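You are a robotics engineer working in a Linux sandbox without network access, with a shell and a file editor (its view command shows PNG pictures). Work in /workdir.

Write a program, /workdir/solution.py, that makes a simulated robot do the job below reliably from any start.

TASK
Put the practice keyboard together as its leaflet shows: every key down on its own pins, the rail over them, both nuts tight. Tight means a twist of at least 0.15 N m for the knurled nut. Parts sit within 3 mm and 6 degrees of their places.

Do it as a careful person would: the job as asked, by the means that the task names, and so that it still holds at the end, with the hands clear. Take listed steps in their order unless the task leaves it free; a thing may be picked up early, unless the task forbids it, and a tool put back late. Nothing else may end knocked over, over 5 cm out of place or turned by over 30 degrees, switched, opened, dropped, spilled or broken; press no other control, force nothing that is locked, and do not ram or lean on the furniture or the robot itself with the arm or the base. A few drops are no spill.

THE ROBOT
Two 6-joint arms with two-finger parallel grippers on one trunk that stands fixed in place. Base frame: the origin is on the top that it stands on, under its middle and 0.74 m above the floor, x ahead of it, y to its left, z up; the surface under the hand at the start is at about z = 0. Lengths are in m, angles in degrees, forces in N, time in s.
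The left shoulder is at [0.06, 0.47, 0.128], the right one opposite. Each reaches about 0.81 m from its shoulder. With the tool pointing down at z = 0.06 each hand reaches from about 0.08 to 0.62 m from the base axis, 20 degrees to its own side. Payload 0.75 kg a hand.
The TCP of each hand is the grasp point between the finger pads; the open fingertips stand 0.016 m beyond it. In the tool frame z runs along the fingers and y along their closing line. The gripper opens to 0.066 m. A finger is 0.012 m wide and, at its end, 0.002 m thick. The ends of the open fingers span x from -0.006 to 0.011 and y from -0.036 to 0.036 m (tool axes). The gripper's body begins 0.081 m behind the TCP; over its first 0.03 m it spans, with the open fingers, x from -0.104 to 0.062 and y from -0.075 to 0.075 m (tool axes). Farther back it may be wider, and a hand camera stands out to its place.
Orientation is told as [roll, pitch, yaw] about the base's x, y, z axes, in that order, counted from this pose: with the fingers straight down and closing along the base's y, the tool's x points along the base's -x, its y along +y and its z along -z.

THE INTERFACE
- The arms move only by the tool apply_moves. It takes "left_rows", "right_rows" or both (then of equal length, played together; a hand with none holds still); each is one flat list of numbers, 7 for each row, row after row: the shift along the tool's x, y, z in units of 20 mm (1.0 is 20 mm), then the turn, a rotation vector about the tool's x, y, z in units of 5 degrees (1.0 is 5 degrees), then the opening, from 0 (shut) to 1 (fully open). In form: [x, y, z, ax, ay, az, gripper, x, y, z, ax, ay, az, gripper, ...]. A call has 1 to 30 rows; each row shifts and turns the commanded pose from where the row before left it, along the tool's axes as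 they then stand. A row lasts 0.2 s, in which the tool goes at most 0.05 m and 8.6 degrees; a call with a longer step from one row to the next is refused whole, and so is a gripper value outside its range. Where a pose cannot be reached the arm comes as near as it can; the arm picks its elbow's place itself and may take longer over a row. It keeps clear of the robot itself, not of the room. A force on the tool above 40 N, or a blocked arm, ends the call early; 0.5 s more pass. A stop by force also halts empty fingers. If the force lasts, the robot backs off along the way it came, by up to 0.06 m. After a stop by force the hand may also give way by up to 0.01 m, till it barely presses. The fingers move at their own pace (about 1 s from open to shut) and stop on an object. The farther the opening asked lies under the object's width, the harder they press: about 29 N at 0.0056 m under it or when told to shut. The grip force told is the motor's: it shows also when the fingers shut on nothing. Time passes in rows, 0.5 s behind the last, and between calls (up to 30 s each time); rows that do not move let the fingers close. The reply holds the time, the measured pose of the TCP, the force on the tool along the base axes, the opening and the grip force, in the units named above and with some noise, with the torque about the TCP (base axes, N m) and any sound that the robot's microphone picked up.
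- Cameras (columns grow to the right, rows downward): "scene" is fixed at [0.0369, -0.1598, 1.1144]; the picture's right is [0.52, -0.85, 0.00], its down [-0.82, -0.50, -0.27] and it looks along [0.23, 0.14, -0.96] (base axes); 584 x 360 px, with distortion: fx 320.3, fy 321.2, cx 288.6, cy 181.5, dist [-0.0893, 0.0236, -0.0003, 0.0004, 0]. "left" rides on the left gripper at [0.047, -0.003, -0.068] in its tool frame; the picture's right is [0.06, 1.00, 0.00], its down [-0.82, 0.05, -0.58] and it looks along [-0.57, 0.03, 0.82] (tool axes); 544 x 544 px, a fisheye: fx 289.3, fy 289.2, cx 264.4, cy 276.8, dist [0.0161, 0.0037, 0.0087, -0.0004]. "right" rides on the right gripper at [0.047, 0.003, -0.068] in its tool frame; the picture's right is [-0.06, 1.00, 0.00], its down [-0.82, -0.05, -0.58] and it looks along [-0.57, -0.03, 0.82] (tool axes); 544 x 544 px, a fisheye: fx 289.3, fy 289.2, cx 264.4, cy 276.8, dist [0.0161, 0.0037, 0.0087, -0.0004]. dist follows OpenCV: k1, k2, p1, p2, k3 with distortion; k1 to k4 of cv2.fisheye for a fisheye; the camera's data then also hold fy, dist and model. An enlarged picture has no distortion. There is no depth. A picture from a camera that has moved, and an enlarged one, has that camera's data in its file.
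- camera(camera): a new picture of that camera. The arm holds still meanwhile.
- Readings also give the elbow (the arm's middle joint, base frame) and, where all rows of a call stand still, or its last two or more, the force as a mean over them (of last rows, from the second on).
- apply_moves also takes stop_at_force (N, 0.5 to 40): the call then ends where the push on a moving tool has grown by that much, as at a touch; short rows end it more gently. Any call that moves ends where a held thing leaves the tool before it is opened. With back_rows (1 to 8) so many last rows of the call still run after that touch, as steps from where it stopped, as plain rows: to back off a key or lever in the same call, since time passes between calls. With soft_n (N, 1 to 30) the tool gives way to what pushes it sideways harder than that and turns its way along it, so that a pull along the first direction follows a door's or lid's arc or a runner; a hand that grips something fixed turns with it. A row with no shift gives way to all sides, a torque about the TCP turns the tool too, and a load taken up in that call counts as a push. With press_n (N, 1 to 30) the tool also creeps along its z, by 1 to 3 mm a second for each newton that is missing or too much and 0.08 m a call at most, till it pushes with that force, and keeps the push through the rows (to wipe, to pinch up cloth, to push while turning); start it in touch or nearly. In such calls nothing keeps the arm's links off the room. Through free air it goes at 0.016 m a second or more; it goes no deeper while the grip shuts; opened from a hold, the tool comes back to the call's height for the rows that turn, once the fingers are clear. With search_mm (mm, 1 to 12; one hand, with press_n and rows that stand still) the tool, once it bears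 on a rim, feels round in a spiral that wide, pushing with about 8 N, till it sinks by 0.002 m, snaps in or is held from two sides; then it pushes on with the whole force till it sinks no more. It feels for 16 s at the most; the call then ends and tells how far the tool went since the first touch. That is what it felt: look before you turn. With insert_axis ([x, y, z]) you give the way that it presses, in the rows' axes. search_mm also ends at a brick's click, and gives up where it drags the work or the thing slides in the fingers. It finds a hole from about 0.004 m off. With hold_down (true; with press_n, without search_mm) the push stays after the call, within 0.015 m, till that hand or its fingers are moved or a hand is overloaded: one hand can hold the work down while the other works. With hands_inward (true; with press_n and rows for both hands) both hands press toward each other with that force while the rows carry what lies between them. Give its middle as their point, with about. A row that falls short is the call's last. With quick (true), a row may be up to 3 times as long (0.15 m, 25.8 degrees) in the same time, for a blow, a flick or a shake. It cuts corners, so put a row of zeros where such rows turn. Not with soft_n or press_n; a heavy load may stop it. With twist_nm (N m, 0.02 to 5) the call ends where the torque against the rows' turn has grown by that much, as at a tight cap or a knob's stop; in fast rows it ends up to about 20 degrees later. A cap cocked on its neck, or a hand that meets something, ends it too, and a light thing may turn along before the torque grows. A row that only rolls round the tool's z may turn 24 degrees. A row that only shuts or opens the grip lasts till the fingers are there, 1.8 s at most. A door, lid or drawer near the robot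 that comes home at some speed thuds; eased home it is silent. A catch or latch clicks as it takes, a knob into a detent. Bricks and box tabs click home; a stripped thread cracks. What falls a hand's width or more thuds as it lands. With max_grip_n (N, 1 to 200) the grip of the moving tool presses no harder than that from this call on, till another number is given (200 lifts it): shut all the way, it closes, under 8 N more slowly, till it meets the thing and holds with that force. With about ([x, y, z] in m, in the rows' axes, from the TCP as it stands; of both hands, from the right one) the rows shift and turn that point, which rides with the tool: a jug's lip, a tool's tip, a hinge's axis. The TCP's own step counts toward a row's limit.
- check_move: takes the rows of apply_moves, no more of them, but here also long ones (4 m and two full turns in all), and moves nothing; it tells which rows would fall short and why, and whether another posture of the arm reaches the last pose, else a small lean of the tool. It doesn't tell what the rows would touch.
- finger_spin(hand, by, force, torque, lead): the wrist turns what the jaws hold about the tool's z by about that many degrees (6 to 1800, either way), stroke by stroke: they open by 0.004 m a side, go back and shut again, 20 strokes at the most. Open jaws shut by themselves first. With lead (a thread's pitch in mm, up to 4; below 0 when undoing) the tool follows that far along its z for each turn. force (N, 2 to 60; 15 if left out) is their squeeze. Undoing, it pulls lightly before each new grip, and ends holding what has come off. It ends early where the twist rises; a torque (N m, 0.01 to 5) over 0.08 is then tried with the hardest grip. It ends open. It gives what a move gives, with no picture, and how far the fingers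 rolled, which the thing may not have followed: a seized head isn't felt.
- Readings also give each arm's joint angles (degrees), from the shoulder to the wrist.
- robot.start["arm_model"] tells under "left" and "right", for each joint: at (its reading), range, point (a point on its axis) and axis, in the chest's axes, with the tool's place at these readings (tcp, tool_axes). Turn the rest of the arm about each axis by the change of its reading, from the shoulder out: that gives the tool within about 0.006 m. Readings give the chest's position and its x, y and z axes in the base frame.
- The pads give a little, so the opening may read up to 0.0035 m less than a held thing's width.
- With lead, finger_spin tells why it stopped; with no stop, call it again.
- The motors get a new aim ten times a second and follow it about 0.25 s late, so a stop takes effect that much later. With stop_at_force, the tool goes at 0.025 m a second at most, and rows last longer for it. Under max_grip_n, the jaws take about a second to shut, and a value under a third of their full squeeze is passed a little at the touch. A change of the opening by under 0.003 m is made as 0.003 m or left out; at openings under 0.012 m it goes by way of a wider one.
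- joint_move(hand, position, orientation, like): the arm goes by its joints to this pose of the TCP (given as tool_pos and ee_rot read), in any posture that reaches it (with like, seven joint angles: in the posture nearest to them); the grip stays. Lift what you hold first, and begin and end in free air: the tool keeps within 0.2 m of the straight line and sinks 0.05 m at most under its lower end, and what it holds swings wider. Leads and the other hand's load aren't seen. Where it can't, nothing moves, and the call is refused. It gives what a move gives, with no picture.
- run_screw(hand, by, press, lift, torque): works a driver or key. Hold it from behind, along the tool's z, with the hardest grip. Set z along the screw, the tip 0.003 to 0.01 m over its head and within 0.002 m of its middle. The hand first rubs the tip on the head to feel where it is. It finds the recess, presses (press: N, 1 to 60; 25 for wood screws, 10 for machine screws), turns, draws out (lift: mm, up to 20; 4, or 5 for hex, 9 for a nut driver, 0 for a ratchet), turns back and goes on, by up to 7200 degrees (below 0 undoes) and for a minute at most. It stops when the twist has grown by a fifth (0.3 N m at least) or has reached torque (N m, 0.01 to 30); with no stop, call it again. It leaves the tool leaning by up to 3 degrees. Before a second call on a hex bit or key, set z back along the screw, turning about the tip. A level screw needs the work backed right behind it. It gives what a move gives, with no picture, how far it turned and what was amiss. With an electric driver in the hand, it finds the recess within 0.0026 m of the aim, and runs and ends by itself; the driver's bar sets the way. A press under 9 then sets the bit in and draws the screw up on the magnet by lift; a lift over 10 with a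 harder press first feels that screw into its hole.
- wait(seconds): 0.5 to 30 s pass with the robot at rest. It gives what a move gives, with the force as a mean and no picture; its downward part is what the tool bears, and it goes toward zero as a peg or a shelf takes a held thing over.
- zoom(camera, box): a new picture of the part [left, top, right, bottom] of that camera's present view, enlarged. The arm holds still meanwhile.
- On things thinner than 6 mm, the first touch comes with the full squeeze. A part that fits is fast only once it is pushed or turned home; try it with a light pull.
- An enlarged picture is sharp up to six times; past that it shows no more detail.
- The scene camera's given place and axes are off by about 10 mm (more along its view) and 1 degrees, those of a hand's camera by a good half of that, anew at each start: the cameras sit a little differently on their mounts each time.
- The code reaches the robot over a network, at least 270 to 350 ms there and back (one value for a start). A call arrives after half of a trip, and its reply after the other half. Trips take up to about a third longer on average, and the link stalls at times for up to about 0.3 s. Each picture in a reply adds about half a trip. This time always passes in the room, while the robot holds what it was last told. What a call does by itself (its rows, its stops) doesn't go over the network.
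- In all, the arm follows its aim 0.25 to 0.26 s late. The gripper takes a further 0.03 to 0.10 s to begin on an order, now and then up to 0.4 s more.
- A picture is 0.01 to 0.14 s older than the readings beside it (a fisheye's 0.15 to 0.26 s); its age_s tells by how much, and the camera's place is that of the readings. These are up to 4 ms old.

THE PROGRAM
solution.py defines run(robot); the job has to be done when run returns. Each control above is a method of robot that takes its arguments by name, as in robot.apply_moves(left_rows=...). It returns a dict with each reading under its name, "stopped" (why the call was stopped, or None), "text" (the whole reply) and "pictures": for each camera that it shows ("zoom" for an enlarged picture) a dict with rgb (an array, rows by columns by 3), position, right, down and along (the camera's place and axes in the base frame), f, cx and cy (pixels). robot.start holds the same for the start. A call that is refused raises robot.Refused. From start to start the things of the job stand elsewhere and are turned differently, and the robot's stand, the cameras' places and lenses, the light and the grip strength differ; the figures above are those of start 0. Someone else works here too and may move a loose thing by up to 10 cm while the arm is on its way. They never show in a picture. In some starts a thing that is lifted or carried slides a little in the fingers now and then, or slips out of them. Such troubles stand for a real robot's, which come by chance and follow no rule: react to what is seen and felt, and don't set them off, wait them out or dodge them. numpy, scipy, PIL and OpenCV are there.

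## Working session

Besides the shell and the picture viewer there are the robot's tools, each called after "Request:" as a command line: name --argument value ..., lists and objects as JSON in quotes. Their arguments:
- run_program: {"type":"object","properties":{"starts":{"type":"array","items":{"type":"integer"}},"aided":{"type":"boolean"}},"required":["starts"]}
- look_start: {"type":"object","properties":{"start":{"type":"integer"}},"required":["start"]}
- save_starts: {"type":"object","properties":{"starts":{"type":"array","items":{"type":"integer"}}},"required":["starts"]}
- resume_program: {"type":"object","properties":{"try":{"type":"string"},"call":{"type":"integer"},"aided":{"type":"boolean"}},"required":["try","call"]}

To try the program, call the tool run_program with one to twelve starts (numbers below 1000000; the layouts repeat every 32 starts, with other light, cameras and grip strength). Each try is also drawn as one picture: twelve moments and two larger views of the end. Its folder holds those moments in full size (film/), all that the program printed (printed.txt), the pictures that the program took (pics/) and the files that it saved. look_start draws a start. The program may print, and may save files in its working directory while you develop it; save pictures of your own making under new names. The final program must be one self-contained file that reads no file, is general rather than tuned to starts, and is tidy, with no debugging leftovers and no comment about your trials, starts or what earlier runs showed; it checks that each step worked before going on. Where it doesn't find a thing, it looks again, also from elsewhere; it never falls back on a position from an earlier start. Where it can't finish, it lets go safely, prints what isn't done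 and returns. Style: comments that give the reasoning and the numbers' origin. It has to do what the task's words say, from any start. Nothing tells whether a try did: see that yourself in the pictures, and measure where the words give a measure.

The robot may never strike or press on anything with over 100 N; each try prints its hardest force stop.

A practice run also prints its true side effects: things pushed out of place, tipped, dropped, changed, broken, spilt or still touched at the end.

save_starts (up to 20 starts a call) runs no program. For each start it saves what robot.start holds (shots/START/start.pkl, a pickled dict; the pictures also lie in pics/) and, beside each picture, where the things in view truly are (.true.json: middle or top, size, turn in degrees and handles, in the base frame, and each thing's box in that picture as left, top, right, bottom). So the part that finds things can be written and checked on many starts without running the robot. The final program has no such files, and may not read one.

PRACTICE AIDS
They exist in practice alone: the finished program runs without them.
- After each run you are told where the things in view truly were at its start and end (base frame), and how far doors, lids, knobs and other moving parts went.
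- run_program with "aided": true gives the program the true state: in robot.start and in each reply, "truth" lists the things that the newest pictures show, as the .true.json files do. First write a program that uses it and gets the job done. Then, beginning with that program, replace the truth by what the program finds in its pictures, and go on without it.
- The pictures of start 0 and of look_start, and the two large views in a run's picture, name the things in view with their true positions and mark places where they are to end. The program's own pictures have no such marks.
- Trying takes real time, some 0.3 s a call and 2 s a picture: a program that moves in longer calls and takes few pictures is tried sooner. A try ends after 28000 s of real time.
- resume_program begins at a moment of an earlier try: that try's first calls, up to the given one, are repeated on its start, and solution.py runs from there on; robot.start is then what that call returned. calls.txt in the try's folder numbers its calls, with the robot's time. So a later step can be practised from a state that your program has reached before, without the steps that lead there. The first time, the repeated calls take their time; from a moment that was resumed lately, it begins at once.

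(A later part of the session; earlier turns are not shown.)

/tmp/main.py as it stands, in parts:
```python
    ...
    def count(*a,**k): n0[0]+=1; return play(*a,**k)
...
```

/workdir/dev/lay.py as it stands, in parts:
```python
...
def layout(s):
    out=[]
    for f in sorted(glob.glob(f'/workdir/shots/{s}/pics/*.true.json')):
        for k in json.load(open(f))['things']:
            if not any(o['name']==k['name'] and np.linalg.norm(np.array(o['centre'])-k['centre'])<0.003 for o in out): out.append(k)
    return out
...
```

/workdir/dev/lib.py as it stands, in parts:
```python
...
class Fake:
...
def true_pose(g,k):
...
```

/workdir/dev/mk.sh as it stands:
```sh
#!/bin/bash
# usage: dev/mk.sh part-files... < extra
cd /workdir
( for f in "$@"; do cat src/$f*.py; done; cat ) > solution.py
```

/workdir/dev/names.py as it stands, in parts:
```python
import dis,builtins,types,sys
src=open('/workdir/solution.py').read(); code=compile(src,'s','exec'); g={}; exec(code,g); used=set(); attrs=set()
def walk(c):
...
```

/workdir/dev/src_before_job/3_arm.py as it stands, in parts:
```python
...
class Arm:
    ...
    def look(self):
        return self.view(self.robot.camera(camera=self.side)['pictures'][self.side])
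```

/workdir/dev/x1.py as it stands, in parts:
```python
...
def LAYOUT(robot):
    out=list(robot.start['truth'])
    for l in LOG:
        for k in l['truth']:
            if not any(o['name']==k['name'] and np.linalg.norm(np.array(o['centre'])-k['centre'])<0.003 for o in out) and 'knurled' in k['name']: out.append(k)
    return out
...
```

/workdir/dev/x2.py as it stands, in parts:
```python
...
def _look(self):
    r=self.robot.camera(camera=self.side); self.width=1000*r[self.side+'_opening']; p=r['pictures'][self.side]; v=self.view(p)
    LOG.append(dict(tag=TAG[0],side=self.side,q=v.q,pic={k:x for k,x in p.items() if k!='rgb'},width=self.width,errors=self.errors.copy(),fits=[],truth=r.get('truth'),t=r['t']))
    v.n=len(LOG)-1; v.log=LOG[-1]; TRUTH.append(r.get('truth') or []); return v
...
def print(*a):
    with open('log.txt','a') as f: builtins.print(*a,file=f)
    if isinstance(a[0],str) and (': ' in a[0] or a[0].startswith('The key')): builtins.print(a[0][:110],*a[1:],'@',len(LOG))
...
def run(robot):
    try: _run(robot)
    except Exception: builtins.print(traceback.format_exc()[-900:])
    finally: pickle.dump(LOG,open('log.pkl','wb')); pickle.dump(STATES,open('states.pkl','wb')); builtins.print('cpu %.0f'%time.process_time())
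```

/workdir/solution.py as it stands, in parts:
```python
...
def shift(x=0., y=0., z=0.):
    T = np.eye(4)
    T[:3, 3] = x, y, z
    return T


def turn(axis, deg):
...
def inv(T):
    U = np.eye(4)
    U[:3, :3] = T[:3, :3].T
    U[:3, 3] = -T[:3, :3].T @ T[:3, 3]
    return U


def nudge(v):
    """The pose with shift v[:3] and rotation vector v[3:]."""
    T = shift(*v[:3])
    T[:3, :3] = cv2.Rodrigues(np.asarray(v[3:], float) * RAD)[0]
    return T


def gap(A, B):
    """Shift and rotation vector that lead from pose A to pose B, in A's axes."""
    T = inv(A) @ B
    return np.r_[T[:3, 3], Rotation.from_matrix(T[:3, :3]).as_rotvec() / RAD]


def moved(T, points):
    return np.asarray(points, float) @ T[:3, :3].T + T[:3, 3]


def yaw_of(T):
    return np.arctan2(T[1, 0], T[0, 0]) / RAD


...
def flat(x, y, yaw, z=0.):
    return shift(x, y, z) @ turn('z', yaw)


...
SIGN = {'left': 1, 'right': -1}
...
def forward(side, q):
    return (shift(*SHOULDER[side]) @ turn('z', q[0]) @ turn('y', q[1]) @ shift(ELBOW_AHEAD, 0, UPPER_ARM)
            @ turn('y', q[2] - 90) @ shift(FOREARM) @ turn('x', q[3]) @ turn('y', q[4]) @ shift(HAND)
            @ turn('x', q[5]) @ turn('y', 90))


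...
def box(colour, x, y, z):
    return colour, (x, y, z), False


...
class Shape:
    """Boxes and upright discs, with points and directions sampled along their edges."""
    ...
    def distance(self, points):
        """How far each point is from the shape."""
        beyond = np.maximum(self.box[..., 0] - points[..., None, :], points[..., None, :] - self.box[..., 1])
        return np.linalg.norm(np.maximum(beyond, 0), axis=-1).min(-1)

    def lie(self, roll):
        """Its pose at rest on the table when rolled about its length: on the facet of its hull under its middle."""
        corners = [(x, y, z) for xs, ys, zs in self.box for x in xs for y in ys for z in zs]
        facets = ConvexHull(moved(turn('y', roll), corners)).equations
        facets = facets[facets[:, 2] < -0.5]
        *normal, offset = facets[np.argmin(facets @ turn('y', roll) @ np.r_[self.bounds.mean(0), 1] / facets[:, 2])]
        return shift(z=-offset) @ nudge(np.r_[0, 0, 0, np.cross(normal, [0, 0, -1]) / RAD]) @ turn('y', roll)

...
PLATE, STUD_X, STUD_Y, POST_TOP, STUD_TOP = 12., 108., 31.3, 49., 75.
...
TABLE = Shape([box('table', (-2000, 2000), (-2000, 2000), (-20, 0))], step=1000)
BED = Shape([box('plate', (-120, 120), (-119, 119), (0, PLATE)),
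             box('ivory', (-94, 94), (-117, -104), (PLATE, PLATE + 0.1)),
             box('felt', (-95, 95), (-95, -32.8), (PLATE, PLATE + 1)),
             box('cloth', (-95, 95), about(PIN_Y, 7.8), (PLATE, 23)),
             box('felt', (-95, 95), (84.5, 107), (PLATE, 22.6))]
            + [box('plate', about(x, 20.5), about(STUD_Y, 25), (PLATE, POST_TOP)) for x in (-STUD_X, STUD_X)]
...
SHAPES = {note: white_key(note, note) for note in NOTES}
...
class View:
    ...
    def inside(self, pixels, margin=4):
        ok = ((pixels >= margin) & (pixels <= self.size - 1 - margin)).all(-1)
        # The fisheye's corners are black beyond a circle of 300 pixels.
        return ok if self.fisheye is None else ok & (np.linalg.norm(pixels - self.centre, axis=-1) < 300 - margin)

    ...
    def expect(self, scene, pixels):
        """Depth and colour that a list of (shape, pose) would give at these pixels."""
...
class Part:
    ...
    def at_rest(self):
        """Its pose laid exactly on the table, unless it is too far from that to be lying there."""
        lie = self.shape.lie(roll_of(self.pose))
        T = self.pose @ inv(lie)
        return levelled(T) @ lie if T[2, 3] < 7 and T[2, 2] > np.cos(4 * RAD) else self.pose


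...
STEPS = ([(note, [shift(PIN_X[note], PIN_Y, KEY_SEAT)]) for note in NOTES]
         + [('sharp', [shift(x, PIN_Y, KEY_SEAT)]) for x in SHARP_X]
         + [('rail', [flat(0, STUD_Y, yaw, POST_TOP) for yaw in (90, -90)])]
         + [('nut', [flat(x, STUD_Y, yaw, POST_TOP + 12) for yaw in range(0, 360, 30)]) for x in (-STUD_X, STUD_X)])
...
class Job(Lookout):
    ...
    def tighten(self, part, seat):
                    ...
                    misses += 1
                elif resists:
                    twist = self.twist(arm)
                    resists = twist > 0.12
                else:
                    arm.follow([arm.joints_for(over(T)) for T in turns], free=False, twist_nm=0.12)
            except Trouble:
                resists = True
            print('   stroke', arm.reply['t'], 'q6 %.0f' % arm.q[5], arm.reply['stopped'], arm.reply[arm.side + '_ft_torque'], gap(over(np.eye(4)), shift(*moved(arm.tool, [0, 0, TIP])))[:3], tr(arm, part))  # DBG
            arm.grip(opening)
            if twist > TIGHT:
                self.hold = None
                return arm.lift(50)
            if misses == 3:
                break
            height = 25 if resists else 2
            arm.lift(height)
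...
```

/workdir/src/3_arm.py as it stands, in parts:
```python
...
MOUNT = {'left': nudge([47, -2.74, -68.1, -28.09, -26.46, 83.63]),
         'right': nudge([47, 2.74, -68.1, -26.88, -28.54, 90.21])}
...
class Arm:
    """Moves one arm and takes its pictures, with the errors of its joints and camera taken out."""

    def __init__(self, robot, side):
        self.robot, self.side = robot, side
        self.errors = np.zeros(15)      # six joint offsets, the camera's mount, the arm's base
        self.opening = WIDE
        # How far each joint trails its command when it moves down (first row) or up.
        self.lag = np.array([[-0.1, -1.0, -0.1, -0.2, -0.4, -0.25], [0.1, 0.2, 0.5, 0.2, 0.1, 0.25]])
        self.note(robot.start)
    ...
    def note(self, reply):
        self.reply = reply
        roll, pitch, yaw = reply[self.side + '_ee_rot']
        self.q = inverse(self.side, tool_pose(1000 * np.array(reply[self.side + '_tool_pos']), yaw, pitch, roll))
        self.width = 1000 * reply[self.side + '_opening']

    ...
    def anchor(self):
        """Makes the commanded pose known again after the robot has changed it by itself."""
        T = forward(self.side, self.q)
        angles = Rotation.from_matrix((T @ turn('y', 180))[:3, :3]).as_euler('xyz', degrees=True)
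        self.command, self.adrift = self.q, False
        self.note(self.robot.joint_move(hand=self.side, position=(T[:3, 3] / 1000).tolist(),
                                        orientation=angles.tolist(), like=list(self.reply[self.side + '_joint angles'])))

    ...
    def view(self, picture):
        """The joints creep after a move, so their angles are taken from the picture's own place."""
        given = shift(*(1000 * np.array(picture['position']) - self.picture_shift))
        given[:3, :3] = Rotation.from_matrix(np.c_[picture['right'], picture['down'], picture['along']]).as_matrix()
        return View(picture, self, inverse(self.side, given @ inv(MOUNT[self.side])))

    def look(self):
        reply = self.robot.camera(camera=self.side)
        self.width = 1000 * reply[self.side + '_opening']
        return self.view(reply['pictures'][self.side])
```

```bash
cd /workdir; python3 - <<'E'
def sub(f,a,b,n=1):
    s=open(f).read(); assert s.count(a)>=1,(f,a); open(f,'w').write(s.replace(a,b) if n==0 else s.replace(a,b,n))
sub('src/3_arm.py','''        reply = self.robot.camera(camera=self.side)
        self.width = 1000 * reply[self.side + '_opening']
        return self.view(reply['pictures'][self.side])''','''        return self.view(self.robot.camera(camera=self.side)['pictures'][self.side])''')
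sub('dev/x2.py',"self.width=1000*r[self.side+'_opening']; ","")
E
cat > dev/mock.py <<'E'
# kinematic stand-in for the robot, only to catch code errors: python3 dev/mock.py LAYOUT [carry:roll ...] [from=N]
import sys,os; sys.path.insert(0,'/workdir/dev')
from lib import *
from lay import layout
exec(compile(open('/workdir/solution.py').read(),'solution.py','exec'))
N=int(sys.argv[1]); DROP=dict(tuple(map(int,a.split(':'))) for a in sys.argv[2:] if ':' in a); FROM=max([int(a[5:]) for a in sys.argv if a.startswith('from=')]+[0])
os.makedirs(f'/tmp/mock{N}',exist_ok=True); os.chdir(f'/tmp/mock{N}'); open('log.txt','w')
class Mock:
    class Refused(Exception): pass
    def __init__(s):
        s.start=Fake(N).start; s.t=0; s.T={}; s.w={}; s.held={}; s.carries=0; s.turned={}; s.cache={}
        for side in SIGN:
            a=Arm(s,side); s.T[side]=forward(side,a.q); s.w[side]=66; s.cache[side]=a.picture_shift
        import lib
        L=[list(lib.true_pose(globals(),k)) for k in layout(N)]; s.things=[l for l in L if l[0]]
        s.bed=[T for k,T in s.things if k=='bed'][0]
        if sum(k=='nut' for k,_ in s.things)<2: s.things.append(['nut',flat(560,-450,0)])
        for kind,seats in STEPS[:FROM]:
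            th=[t for t in s.things if t[0]==kind and t[1][2,3]<5][0]; th[1]=s.bed@seats[0]
        s.card=(Shape([box('ivory',(0,400),(-210,210),(0,0.5))],step=500),flat(max(515,s.bed[0,3]+170),s.bed[1,3],0))
    def reply(s,stop=None,tq=None):
        r=dict(t=round(s.t,1),stopped=stop,text='')
        for side in SIGN:
            T=s.T[side]; r[side+'_tool_pos']=list(T[:3,3]/1000); r[side+'_ee_rot']=list(Rotation.from_matrix((T@turn('y',180))[:3,:3]).as_euler('xyz',degrees=True))
            r[side+'_opening']=s.w[side]/1000; r[side+'_force']=[0,0,0]; r[side+'_ft_torque']=[0,0,tq or 0]; r[side+'_joint angles']=[0]*7
        return r
    def joint_move(s,hand,position,orientation,like): return s.reply()
    def on_stud(s,th): return th[0]=='nut' and min(np.hypot(*(moved(s.bed,[x,STUD_Y,0])-th[1][:3,3])[:2]) for x in (-108,108))<4 and th[1][2,3]<72
    def apply_moves(s,twist_nm=None,**kw):
        (key,rows),=kw.items(); side=key[:-5]; rows=np.reshape(rows,(-1,7)); assert len(rows)<=30; s.t+=0.9; tq=0
        for r in rows:
            assert np.linalg.norm(r[:3])<=2.5 and (np.linalg.norm(r[3:6])*5<=8.6 or abs(r[:5]).max()<1e-6 and abs(r[5])*5<=24) and 0<=r[6]<=1,r
            s.t+=0.2; s.T[side]=T=s.T[side]@nudge(np.r_[r[:3]*20,r[3:6]*5]); want=66*r[6]
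            if side in s.held and want>s.w[side]:
                th,_=s.held.pop(side)
                if not any(h[0] is th for h in s.held.values()): s.land(th)
            if side in s.held:
                th,rel=s.held[side]
                if s.on_stud(th):
                    s.turned[id(th)]=s.turned.get(id(th),0)+r[5]*5
                    if s.turned[id(th)]>2160:
                        tq=0.33
                        if twist_nm: return s.reply('twist',tq)
                else: th[1]=T@rel
                if s.carries in DROP and T[2,3]>110:
                    roll=DROP.pop(s.carries); sh=SHAPES[th[0]]; s.held.pop(side); s.w[side]=0; rng=np.random.default_rng(0)
                    for i in range(2000):
                        U=flat(*th[1][:2,3]+rng.normal(0,10+i/10,2),yaw_of(th[1])+rng.normal(0,20))@sh.lie(roll)
                        if min((BED if k=='bed' else SHAPES[k]).distance(moved(inv(V)@U,sh.points[::5])).min() for k,V in s.things if V is not th[1])>10: break
                    th[1]=U; return s.reply('the held thing left the tool')
            elif want<1:
                s.w[side]=0
                for th in s.things:
                    if th[0]!='bed':
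                        line=moved(inv(th[1])@T,[(0,y,12) for y in np.arange(-20,20,0.2)]); inside=SHAPES[th[0]].distance(line)==0
                        if inside.any(): s.w[side]=min(inside.sum()*0.2-0.8,23.5); s.held[side]=th,inv(T)@th[1]; s.carries+=1
            else: s.w[side]=want
        return s.reply(None,tq)
    def land(s,th):
        for kind,seats in STEPS:
            for seat in seats:
                if kind==th[0] and abs(gap(s.bed@seat,th[1])[[0,1,5]]).max()<3 and th[1][2,3]>15: th[1]=s.bed@seat@shift(z=5*(kind=='nut')); return
        p=Part(th[0]); p.pose=th[1]; th[1]=p.at_rest()
    def camera(s,camera):
        s.t+=1; C=s.T[camera]@MOUNT[camera]; p=dict(s.start['pictures'][camera]); p.update(position=list((C[:3,3]+s.cache[camera])/1000),right=C[:3,0],down=C[:3,1],along=C[:3,2])
        a=Arm(s,camera); a.width=s.w[camera]; v=a.view(p); px=np.stack(np.meshgrid(np.arange(544.),np.arange(544.)),-1).reshape(-1,2)
        c=v.expect([(BED if k=='bed' else SHAPES[k],T) for k,T in s.things]+[s.card,(TABLE,np.eye(4))],px)[1]
        p['rgb']=cv2.GaussianBlur(np.nan_to_num(c,nan=50).reshape(544,544,3).clip(0,255),(0,0),0.7).astype(np.uint8); return dict(t=s.t,pictures={camera:p})
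m=Mock()
if FROM:
    def prepare(self):
        self.bed=m.bed; self.feet=np.array([(m.card[1][0,3],y) for y in np.arange(-210,210,6)+m.bed[1,3]])
        for k,T in m.things:
            if k!='bed': [p for p in self.parts if p.kind==k and p.pose is None][0].pose=T
    Job.prepare=prepare
run(m); builtins.print('t',m.t)
E
cat dev/x2.py | dev/mk.sh 1 2 3 4 5 6 7 8; export OMP_NUM_THREADS=1; (timeout 570 python3 dev/mock.py 0 > /tmp/a.txt 2>&1 & timeout 570 python3 dev/mock.py 6 from=11 1:180 7:90 > /tmp/b.txt 2>&1; wait); cat /tmp/a.txt /tmp/b.txt; tail -5 /tmp/mock0/log.txt; grep -v "^  [hsbdwo]" /tmp/mock6/log.txt | head -70
```

```text
solution.py:888: RuntimeWarning: invalid value encountered in scalar subtract
  first, arm, grasp, _ = cheapest(takes, pose, best[0] - cost, True)
red: it is not where it was @ 31
red: it is not where it was @ 35
red: it is not where it was @ 39
red: it is not where it was @ 43
red: it is not where it was @ 47
red: it is not where it was @ 51
red: it is not where it was @ 55
Stopped: too many tries. Not done: red, orange, yellow, green, teal, blue, purple, pink, sharp, sharp, sharp, sharp, sharp, rail, nut, nut @ 55
cpu 110
t 528.3999999999861
sharp: the held thing left the tool @ 3
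sharp: the fingers closed to 24 mm @ 23
sharp: the fingers closed to 24 mm @ 33
sharp: the held thing left the tool @ 33
nut: it does not go on @ 93
nut: it is not where it was @ 98
nut: it is not to be found @ 117
nut: it is not to be found @ 129
nut: it is not to be found @ 145
nut: it is not to be found @ 157
nut: it is not to be found @ 173
Stopped: too many tries. Not done: nut @ 173
cpu 277
t 1321.5000000001019
  review sharp 0.86 [-0.28  0.17  0.05 -0.25  0.63  0.17]
red right -18/90/0/0 (array([139.63,  57.01]), -15) t 498.0
  sight 54 0.62 [-0.03 -0.41 -0.29  0.32 -0.21 -0.02]
red: it is not where it was
Stopped: too many tries. Not done: red, orange, yellow, green, teal, blue, purple, pink, sharp, sharp, sharp, sharp, sharp, rail, nut, nut
sharp right -20/90/0/0 goal t 0.0
sharp: the held thing left the tool
  review sharp 0.01 [ 3.82  0.01 -0.42 -0.08  0.12 -0.76]
  found sharp 1.55 0.98 [ 340.07 -428.87   23.5 ] -76 180 err -1
sharp left -20/90/0/0 (array([288.81,  19.35]), -77) t 6.1
sharp right -20/90/0/0 goal t 69.3
  SEATED 16 0.75 [-0.32  0.26 -0.69  0.29  0.73 -0.18] 
FREE sharp right 180 15 0.0 True
  taker 21 0.55 [ 0.52  0.23  0.16 -0.1   0.04 -0.17]
  taker 22 0.64 [-0.34 -0.12 -0.05  0.01  0.   -0.02]
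sharp: the fingers closed to 24 mm
  review sharp 0.85 [ 0.04 -0.41  0.08 -0.23  0.5   0.03]
FREE sharp right 180 15 0.0 True
  taker 31 0.52 [ 0.37  0.48  0.13 -0.02  0.02 -0.14]
  taker 32 0.64 [-0.27 -0.08 -0.05  0.03  0.   -0.03]
sharp: the fingers closed to 24 mm
sharp: the held thing left the tool
  review sharp 0.05 [-0.93 -0.16  2.93 -0.96 -0.12  0.12]
  found sharp 1.74 0.97 [241.27  -1.18   5.93] -97 90 err -1
FREE sharp left 90 30 0.0 True
  taker 40 0.99 [-0.09  0.14 -0.82  0.46  0.83 -0.12]
  taker 41 0.98 [-0.11  0.01  0.19 -0.3   0.35  0.01]
sharp right -20/90/0/0 goal t 412.3
  SEATED 50 0.78 [-0.31  0.26 -0.56  0.27  0.63 -0.19] 
rail left 0/90/0/0 (array([129.92,  59.37]), -109) t 399.9
rail right 0/90/0/0 goal t 450.2
   rub 0 [-0. -0. 13.] [0, 0, 0]
   rub 0 [0. 0. 6.] [0, 0, 0]
  SEATED 61 0.97 [-0.03 -0.14  0.06 -0.04 -0.04  0.01] 
nut right 0/0/0/0 goal t 536.2
  RETRY
  RETRY
  SEATED 72 0.97 [ 0.06 -0.1   5.18  0.15 -0.07 -0.  ] 
tighten right 45 -1.0 t 622.7
   grip 23.5 [ 0.02  0.05 -0.  ] 
   stroke 655.2 q6 153 None [0, 0, 0] [ 0.04 -0.03  6.  ] 
   grip 23.5 [0.01 0.05 0.11] 
   stroke 676.7 q6 153 None [0, 0, 0] [ 0.03 -0.04  5.89] 
   grip 23.5 [ 0.1   0.03 -0.85] 
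   stroke 698.2 q6 153 None [0, 0, 0] [0.11 0.05 6.85] 
   grip 23.5 [ 0.1   0.03 -0.84] 
   stroke 719.7 q6 153 None [0, 0, 0] [0.11 0.05 6.84] 
   grip 23.5 [ 0.1   0.03 -0.84] 
   stroke 741.2 q6 153 None [0, 0, 0] [0.11 0.05 6.84] 
   grip 23.5 [ 0.1   0.03 -0.84] 
   stroke 762.7 q6 153 None [0, 0, 0] [0.11 0.05 6.84] 
   grip 23.5 [ 0.1   0.03 -0.84] 
   stroke 774.7 q6 -148 twist [0, 0, 0.33] [0.11 0.05 6.84] 
   grip 23.5 [0.02 0.05 0.  ] 
   twist [0.   0.33 0.33]
   stroke 785.6 q6 -151 None [0, 0, 0.33] [ 0.05 -0.03  6.  ] 
nut right 0/60/-20/0 goal t 789.0
  RETRY
  RETRY
  RETRY
  RETRY
nut: it does not go on
  review nut 0.00 [0. 0. 0. 0. 0. 0.]
  found nut 1.43 1.00 [ 435.61 -204.88   -5.6 ] 0 0 err -1
nut right 0/180/0/0 goal t 896.8
nut: it is not where it was
  review nut 0.11 [-5.63 -1.2  -2.42  0.01 -0.02  0.  ]
nut: it is not to be found
nut: it is not to be found
nut: it is not to be found
nut: it is not to be found
nut: it is not to be found
Stopped: too many tries. Not done: nut
```

```bash
cd /workdir; ls; wc -l src/* dev/x2.py dev/mock.py; cat src/1_geometry* src/2_vision*
```

```text
dev
pics
runs
shots
solution.py
src
start0
  107 src/1_geometry.py
  277 src/2_vision.py
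  141 src/3_arm.py
  110 src/4_map.py
   29 src/5_cal.py
   76 src/6_room.py
  180 src/7_plan.py
  575 src/8_job.py
   38 dev/x2.py
   76 dev/mock.py
 1609 total
"""Puts the practice keyboard together: 13 keys, the rail, two nuts.

Lengths are in mm and angles in degrees throughout; a pose is a 4x4 matrix.
"""
from functools import lru_cache

import cv2
import numpy as np
from scipy.optimize import least_squares
from scipy.spatial import ConvexHull
from scipy.spatial.transform import Rotation

RAD = np.pi / 180


# ---------------------------------------------------------------- poses

def shift(x=0., y=0., z=0.):
    T = np.eye(4)
    T[:3, 3] = x, y, z
    return T


def turn(axis, deg):
    i, j = {'x': (1, 2), 'y': (2, 0), 'z': (0, 1)}[axis]
    T = np.eye(4)
    T[i, i] = T[j, j] = np.cos(deg * RAD)
    T[j, i] = np.sin(deg * RAD)
    T[i, j] = -T[j, i]
    return T


def inv(T):
    U = np.eye(4)
    U[:3, :3] = T[:3, :3].T
    U[:3, 3] = -T[:3, :3].T @ T[:3, 3]
    return U


def nudge(v):
    """The pose with shift v[:3] and rotation vector v[3:]."""
    T = shift(*v[:3])
    T[:3, :3] = cv2.Rodrigues(np.asarray(v[3:], float) * RAD)[0]
    return T


def gap(A, B):
    """Shift and rotation vector that lead from pose A to pose B, in A's axes."""
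    T = inv(A) @ B
    return np.r_[T[:3, 3], Rotation.from_matrix(T[:3, :3]).as_rotvec() / RAD]


def moved(T, points):
    return np.asarray(points, float) @ T[:3, :3].T + T[:3, 3]


def yaw_of(T):
    return np.arctan2(T[1, 0], T[0, 0]) / RAD


def roll_of(T):
    """Which way up a part lies: 0 is upright, 90 and 270 are its sides."""
    return round(np.arctan2(-T[2, 0], T[2, 2]) / RAD / 90) % 4 * 90


def flat(x, y, yaw, z=0.):
    return shift(x, y, z) @ turn('z', yaw)


def levelled(T):
    return flat(*T[:2, 3], yaw_of(T))


def tool_pose(place, yaw=0., pitch=0., roll=0.):
    """Tool pose as the robot tells it: all angles zero is fingers straight down."""
    return flat(*place[:2], yaw, place[2]) @ turn('y', pitch) @ turn('x', roll) @ turn('y', 180)


# ---------------------------------------------------------------- kinematics
# Link sizes and joint ranges are those of robot.start["arm_model"]. The joints are
# waist, shoulder, elbow, forearm roll, wrist pitch and wrist roll.

SIGN = {'left': 1, 'right': -1}
SHOULDER = {side: np.array([60, 470 * s, 128.1]) for side, s in SIGN.items()}
ELBOW_AHEAD, UPPER_ARM, FOREARM, HAND = 59.55, 300., 300., 199.7


def forward(side, q):
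    return (shift(*SHOULDER[side]) @ turn('z', q[0]) @ turn('y', q[1]) @ shift(ELBOW_AHEAD, 0, UPPER_ARM)
            @ turn('y', q[2] - 90) @ shift(FOREARM) @ turn('x', q[3]) @ turn('y', q[4]) @ shift(HAND)
            @ turn('x', q[5]) @ turn('y', 90))


def inverse(side, T):
    """Joint angles with elbow up and wrist bent down. Beyond its length the arm comes out straight."""
    wrist = T[:3, 3] - HAND * T[:3, 2] - SHOULDER[side]
    upper = np.hypot(ELBOW_AHEAD, UPPER_ARM)
    far = np.clip(np.linalg.norm(wrist), 10, upper + FOREARM - 1e-6)
    lean = np.arctan2(ELBOW_AHEAD, UPPER_ARM) / RAD
    waist = np.arctan2(wrist[1], wrist[0]) / RAD
    shoulder = (np.arctan2(np.hypot(*wrist[:2]), wrist[2])
                - np.arccos((upper**2 + far**2 - FOREARM**2) / (2 * upper * far))) / RAD - lean
    elbow = 180 - np.arccos((upper**2 + FOREARM**2 - far**2) / (2 * upper * FOREARM)) / RAD + lean
    M = inv(turn('z', waist) @ turn('y', shoulder + elbow - 90)) @ T @ turn('y', -90)
    return np.array([waist, shoulder, elbow, np.arctan2(M[1, 0], -M[2, 0]) / RAD,
                     np.arccos(np.clip(M[0, 0], -1, 1)) / RAD, np.arctan2(M[0, 1], M[0, 2]) / RAD])


# ---------------------------------------------------------------- models of the parts
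# Sizes are measured on the kit. Colours are its usual RGB; only their ratios are used.

COLOUR = dict(table=(205, 135, 78), plate=(175, 110, 70), felt=(85, 135, 80), cloth=(170, 58, 62),
              wood=(245, 220, 150), ivory=(255, 255, 245), ebony=(58, 50, 47), lead=(150, 140, 135),
              steel=(215, 210, 205), hole=(60, 35, 20), slate=(75, 75, 77), black=(25, 25, 25), unknown=(np.nan,) * 3,
              red=(245, 85, 75), orange=(255, 165, 75), yellow=(255, 235, 90), green=(115, 205, 85),
              teal=(70, 200, 180), blue=(85, 135, 220), purple=(185, 100, 200), pink=(255, 190, 210))
SHADE = 0.65        # light comes from above, so sides are this much darker
COLOUR['mirror'] = np.divide(COLOUR['table'], SHADE)    # bright metal: its sides show the table
NOTES = ['red', 'orange', 'yellow', 'green', 'teal', 'blue', 'purple', 'pink']
KEYS = NOTES + ['sharp']


def box(colour, x, y, z):
    return colour, (x, y, z), False


def disc(colour, x, y, radius, z):
    return colour, ((x - radius, x + radius), (y - radius, y + radius), z), True


def about(middle, width):
    return middle - width / 2, middle + width / 2


class Shape:
    """Boxes and upright discs, with points and directions sampled along their edges."""

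    def __init__(self, parts, step=2.5):
        self.parts = parts
        self.colour = np.array([COLOUR[part[0]] for part in parts], float)
        self.box = np.array([part[1] for part in parts], float)
        self.round = np.array([part[2] for part in parts])
        self.bounds = np.array([self.box[..., 0].min(0), self.box[..., 1].max(0)])
        points, tangents = [], []
        for span, is_round in zip(self.box, self.round):
            size = span[:, 1] - span[:, 0]
            levels = span[2][int(size[2] < 2):]     # a thin layer has one outline only
            if is_round:
                a = np.linspace(0, 2 * np.pi, int(5 * size[0] / step) + 4, endpoint=False)
                rim = span[:2].mean(1) + size[0] / 2 * np.c_[np.cos(a), np.sin(a)]
                points += [np.c_[rim, z + 0 * a] for z in levels]
                tangents += [np.c_[-np.sin(a), np.cos(a), 0 * a]] * len(levels)
                continue
            for axis in np.flatnonzero(size >= 3):
                along = np.linspace(*span[axis], max(2, int(size[axis] / step)) + 2)[1:-1]
                lines = [span[0], span[1], levels]
                lines[axis] = along
                points.append(np.stack(np.meshgrid(*lines), -1).reshape(-1, 3))
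                tangents.append(np.tile(np.eye(3)[axis], (len(points[-1]), 1)))
        self.points, self.tangents = np.vstack(points), np.vstack(tangents)

    def parts_at(self, T):
        """The boxes and discs after a shift and any number of quarter turns."""
        return [(colour, np.sort(moved(T, np.transpose(span)), axis=0).T, is_round)
                for colour, span, is_round in self.parts]

    def distance(self, points):
        """How far each point is from the shape."""
        beyond = np.maximum(self.box[..., 0] - points[..., None, :], points[..., None, :] - self.box[..., 1])
        return np.linalg.norm(np.maximum(beyond, 0), axis=-1).min(-1)

    def lie(self, roll):
        """Its pose at rest on the table when rolled about its length: on the facet of its hull under its middle."""
        corners = [(x, y, z) for xs, ys, zs in self.box for x in xs for y in ys for z in zs]
        facets = ConvexHull(moved(turn('y', roll), corners)).equations
        facets = facets[facets[:, 2] < -0.5]
        *normal, offset = facets[np.argmin(facets @ turn('y', roll) @ np.r_[self.bounds.mean(0), 1] / facets[:, 2])]
        return shift(z=-offset) @ nudge(np.r_[0, 0, 0, np.cross(normal, [0, 0, -1]) / RAD]) @ turn('y', roll)

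    def cast(self, T, eye, rays):
        """Depth and colour where rays first meet the shape at pose T."""
        origin, rays = moved(inv(T), eye), rays @ T[:3, :3]
        with np.errstate(all='ignore'):
            t = (self.box - origin[:, None]).astype(np.float32) / rays[:, None, :, None].astype(np.float32)
            near, far = np.minimum(t[..., 0], t[..., 1]), np.maximum(t[..., 0], t[..., 1])
            enter, leave = near.max(2), far.min(2)
            spans = self.box[self.round]
            centre, radius = spans[:, :2].mean(2) - origin[:2], (spans[:, 0, 1] - spans[:, 0, 0]) / 2
            square = (rays[:, :2]**2).sum(1)[:, None]
            middle = rays[:, :2] @ centre.T / square
            half = np.sqrt(middle**2 - ((centre**2).sum(1) - radius**2) / square)
            enter[:, self.round] = np.maximum(enter[:, self.round], middle - half)
            leave[:, self.round] = np.minimum(leave[:, self.round], middle + half)
            enter = np.where((enter < leave) & (enter > 0), enter, np.inf)
        first = np.arange(len(rays)), enter.argmin(1)
        shade = np.where(enter[first] > near[first][:, abs(T[2, :3]).argmax()], SHADE, 1)
        return enter[first], self.colour[first[1]] * shade[:, None]


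# The bed's frame: origin under its middle, x to the player's right, y from the front to the back.
PLATE, STUD_X, STUD_Y, POST_TOP, STUD_TOP = 12., 108., 31.3, 49., 75.
PIN_Y, PIN_TOP, KEY_SEAT = 9.3, 46.3, 24.
HEAD_X = dict(zip(NOTES, -82.25 + 23.5 * np.arange(8)))
PIN_X = dict(zip(NOTES, (-86.95, -58.75, -30.55, -16.79, 10.07, 36.93, 63.79, 82.25)))
SHARP_X = (-72.85, -44.65, -3.36, 23.5, 50.36)
TAIL_WIDTH = dict(zip(NOTES, (13, 13, 13, 12.3, 12.3, 12.3, 12.3, 22.4)))

TABLE = Shape([box('table', (-2000, 2000), (-2000, 2000), (-20, 0))], step=1000)
BED = Shape([box('plate', (-120, 120), (-119, 119), (0, PLATE)),
             box('ivory', (-94, 94), (-117, -104), (PLATE, PLATE + 0.1)),
             box('felt', (-95, 95), (-95, -32.8), (PLATE, PLATE + 1)),
             box('cloth', (-95, 95), about(PIN_Y, 7.8), (PLATE, 23)),
             box('felt', (-95, 95), (84.5, 107), (PLATE, 22.6))]
            + [box('plate', about(x, 20.5), about(STUD_Y, 25), (PLATE, POST_TOP)) for x in (-STUD_X, STUD_X)]
            + [disc('steel', x, STUD_Y, 3, (POST_TOP, STUD_TOP)) for x in (-STUD_X, STUD_X)]
            + [box(note, about(HEAD_X[note], 20), (-115.8, -105.1), (PLATE, PLATE + 0.2)) for note in NOTES])


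def white_key(note, dot):
    """A key's frame lies like the bed's, with its origin at the lower end of the balance hole."""
    x = HEAD_X[note] - PIN_X[note]
    head, tail = about(x, 22.4 + GLARE), about(0, TAIL_WIDTH[note] + GLARE)
    return Shape([box('wood', tail, (-62.4, 99.5), (0, 17.9)), box('wood', head, (-111.5, -62.4), (0, 17.9)),
                  box('ivory', tail, (-62.4, -8.2), (16.5, 18)), box('ivory', head, (-111.5, -62.4), (16.5, 18)),
                  disc(dot, x, -94.6, 7.9, (18, 18.1)), disc('lead', 0, 84.5, 4.3, (18, 18.1)), HOLE])


GLARE = 0.3     # pale things look this much wider than they are, and dark ones narrower
HOLE = box('hole', (-2.2, 2.2), (-3.5, 2.2), (18, 18.1))
ANY_WHITE = white_key('orange', 'ivory')     # the D's head is in the middle of where the others' are
SHAPES = {note: white_key(note, note) for note in NOTES}
SHAPES['sharp'] = Shape([box('wood', about(0, 11.5 + GLARE), (-60, 100), (0, 18)),
                         box('ebony', about(0, 9.6), (-60, -8.1), (18, 28)), disc('lead', 0, 85, 3.8, (18, 18.1)), HOLE])
SHAPES['rail'] = Shape([box('slate', about(0, 22 - GLARE), about(0, 240 - GLARE), (0, 12))]
                       + [disc('black', 0, y, 3.85, (12, 12.1)) for y in (-STUD_X, STUD_X)])
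SHAPES['nut'] = Shape([disc('mirror', 0, 0, 8, (0, 4)), disc('mirror', 0, 0, 12.4, (4, 13.9)),
                       disc('steel', 0, 0, 12.5, (13.9, 14)), disc('hole', 0, 0, 3, (14, 14.1))], step=1.5)


def fingers(opening):
    """The fingers in the tool's frame, as steps that widen, and draw apart, toward the gripper's body."""
    steps = [((-6, 7), (0, 4), (6, 16)), ((-8, 10), (0, 9), (-6, 6)), ((-10, 13), (1, 14), (-18, -6)),
             ((-12, 17), (2.5, 20), (-32, -18)), ((-14, 20), (4, 24), (-46, -32)), ((-16, 16), (6, 60), (-80, -46)),
             ((16, 28), (11, 60), (-80, -46))]
    return Shape([box('unknown', x, sorted(s * (opening / 2 + np.array(y))), z) for x, y, z in steps for s in (-1, 1)]
                 + [box('unknown', (-104, 30), (-75, 75), (-111, -75))], step=20)


# ---------------------------------------------------------------- pictures

class View:
    """A fisheye or enlarged picture with the camera's pose, and the fingers that stand in its way."""

    def __init__(self, picture, arm, q):
        self.rgb = np.asarray(picture['rgb'], np.float32)
        self.size = np.array(self.rgb.shape[1::-1])
        self.focal = np.array([picture['f'], picture.get('fy', picture['f'])])
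        self.centre = np.array([picture['cx'], picture['cy']])
        self.fisheye = picture['dist'] if picture.get('model') == 'fisheye' else None
        self.arm, self.q, self.fingers = arm, q, fingers(arm.width)
        self.renewed()

    def renewed(self):
        """The view with its place reckoned from the arm's errors as they are known now."""
        self.pose, self.tool = self.arm.true_camera(self.q, self.arm.errors), self.arm.true_tool(self.q, self.arm.errors)
        return self

    def bend(self, angle):
        return angle * np.polyval(np.r_[self.fisheye[::-1], 1], angle**2)

    def project(self, points):
        X = moved(inv(self.pose), points)
        if self.fisheye is None:
            return self.centre + self.focal * X[..., :2] / np.maximum(X[..., 2:], 1e-3)
        r = np.linalg.norm(X[..., :2], axis=-1, keepdims=True) + 1e-9
        return self.centre + self.focal * X[..., :2] / r * self.bend(np.minimum(np.arctan2(r, X[..., 2:]), 1.6))

    def rays(self, pixels):
        m = (pixels - self.centre) / self.focal
        r = np.linalg.norm(m, axis=1, keepdims=True) + 1e-9
        angles = np.linspace(0, 1.6, 400)
        angle = np.arctan(r) if self.fisheye is None else np.interp(r, self.bend(angles), angles)
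        return np.c_[m / r * np.sin(angle), np.cos(angle)] @ self.pose[:3, :3].T

    def inside(self, pixels, margin=4):
        ok = ((pixels >= margin) & (pixels <= self.size - 1 - margin)).all(-1)
        # The fisheye's corners are black beyond a circle of 300 pixels.
        return ok if self.fisheye is None else ok & (np.linalg.norm(pixels - self.centre, axis=-1) < 300 - margin)

    def at(self, pixels):
        pixels = pixels.astype(np.float32)
        return cv2.remap(self.rgb, pixels[..., 0], pixels[..., 1], cv2.INTER_LINEAR, borderMode=cv2.BORDER_REPLICATE)

    def expect(self, scene, pixels):
        """Depth and colour that a list of (shape, pose) would give at these pixels."""
        rays = self.rays(pixels)
        depth, colour = np.full(len(rays), np.inf), np.full((len(rays), 3), np.nan)
        for shape, T in scene + [(self.fingers, self.tool)]:
            with np.errstate(all='ignore'):     # only rays that meet the shape's bounding box are worth casting
                t = (shape.bounds - moved(inv(T), self.pose[:3, 3]))[:, None] / (rays @ T[:3, :3])
            near = np.flatnonzero(np.maximum(np.minimum(*t).max(1), 0) < np.minimum(np.maximum(*t).min(1), depth))
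            if len(near):
                d, c = shape.cast(T, self.pose[:3, 3], rays[near])
                nearer = d < depth[near]
                depth[near[nearer]], colour[near[nearer]] = d[nearer], c[nearer]
        return depth, colour


def contrast(a, b):
    """Relative colour step from b to a. Brightness counts for a third only, as shadows change it."""
    step = 2 * (a - b) / (a + b + 20)
    return step - 0.65 * step.mean(-1, keepdims=True)


def find_edges(view, shape, T, others, reach):
    """For each visible edge point, the four best colour steps within reach across the edge."""
    points = moved(T, shape.points)
    pixels = view.project(points)
    distance = np.linalg.norm(points - view.pose[:3, 3], axis=1)
    scene = [(shape, T)] + others + [(TABLE, np.eye(4))]
    index = np.flatnonzero(view.inside(pixels))
    index = index[view.expect(scene, pixels[index])[0] > distance[index] - 0.8]
    points, pixels, scale = points[index], pixels[index], view.focal[0] / distance[index]
    tangent = view.project(points + shape.tangents[index] @ T[:3, :3].T) - pixels
    length = np.linalg.norm(tangent, axis=1)
    tangent /= length[:, None] + 1e-9
    normal = tangent[:, ::-1] * [1, -1]
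    wanted = contrast(view.expect(scene, pixels + 1.5 * normal)[1], view.expect(scene, pixels - 1.5 * normal)[1])
    strength = np.linalg.norm(wanted, axis=1)
    usable = (strength > 0.15) & (length > 0.3 * scale)
    if usable.sum() < 8:
        return None
    index, pixels, tangent, normal, wanted, strength, scale = (
        a[usable] for a in (index, pixels, tangent, normal, wanted, strength, scale))

    span = int(np.clip(reach * np.median(scale), 3, 60))
    across = np.arange(-span - 3, span + 3.01, 0.5)
    line = pixels[:, None] + across[:, None] * normal[:, None]
    profile = sum(view.at(line + k * tangent[:, None]) for k in (-1.5, -0.5, 0.5, 1.5)) / 4
    seen = contrast(profile[:, 11:-1], profile[:, 1:-11])
    alike = (seen * wanted[:, None]).sum(2) / strength[:, None]
    cosine = alike / (np.linalg.norm(seen, axis=2) + 0.02)
    score = np.clip(1.5 * alike / strength[:, None], 0, 1) * np.clip((cosine - 0.5) / 0.35, 0, 1)
    # The edge lies where the slope peaks; a parabola through three samples places it between them.
    slope = np.linalg.norm(profile[:, 7:-3] - profile[:, 3:-7], axis=2)
    a, b, c = slope[:, :-2], slope[:, 1:-1], slope[:, 2:]
    score *= (b >= a) & (b > c) & view.inside(line[:, 6:-6], 2)
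    offset = across[6:-6] + 0.25 * np.clip((a - c) / np.minimum(a - 2 * b + c, -1e-6), -1, 1)
    best = np.argsort(-score * np.exp(-0.3 * (offset / span)**2), axis=1)[:, :4]
    return (shape.points[index], pixels, normal, scale,
            np.take_along_axis(offset, best, 1), np.take_along_axis(score, best, 1))


def fit(views, shape, guess, spread, others=(), reaches=(8, 3, 1.2)):
    """Lays a shape's edges on those in some pictures, starting from a guess.

    spread holds the guess's standard deviations: across, along and up, then the turns about these.
    Returns the pose, the share of the edges that were found, and the pose's information matrix.
    """
    spread = np.array(spread, float)[[2, 1, 0, 5, 4, 3] if roll_of(guess) % 180 else slice(6)]
    T, prior = guess, np.diag(1 / spread**2)
    for reach in reaches:
        edges = [(view, found) for view in views if (found := find_edges(view, shape, T, list(others), reach))]
        if not edges:
            return guess, 0., prior
        pixels, normal, scale, offset, score = (np.concatenate(a) for a in zip(*(found[1:] for _, found in edges)))

        def across(U):
            seen = np.concatenate([view.project(moved(U, found[0])) for view, found in edges])
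            return ((seen - pixels) * normal).sum(1)

        for blur in np.geomspace(reach / 2, reach / 5, 6):
            now = across(T)
            J = np.stack([(across(T @ nudge(d)) - now) / 0.02 for d in 0.02 * np.eye(6)], 1)
            sigma = np.hypot(blur * scale, 0.6)
            miss = offset - now[:, None]
            vote = score * np.exp(-0.5 * (miss / sigma[:, None])**2)
            support = vote.sum(1)
            # Neighbouring points share their errors, so six of them count as one.
            weight = support / (support + 0.15) / sigma**2 / 6
            information = prior + J.T @ (J * weight[:, None])
            pull = J.T @ (weight * (vote * miss).sum(1) / (support + 1e-9)) - prior @ gap(guess, T)
            T = T @ nudge(np.linalg.solve(information, pull))
    return T, np.mean(support > 0.3), information
```

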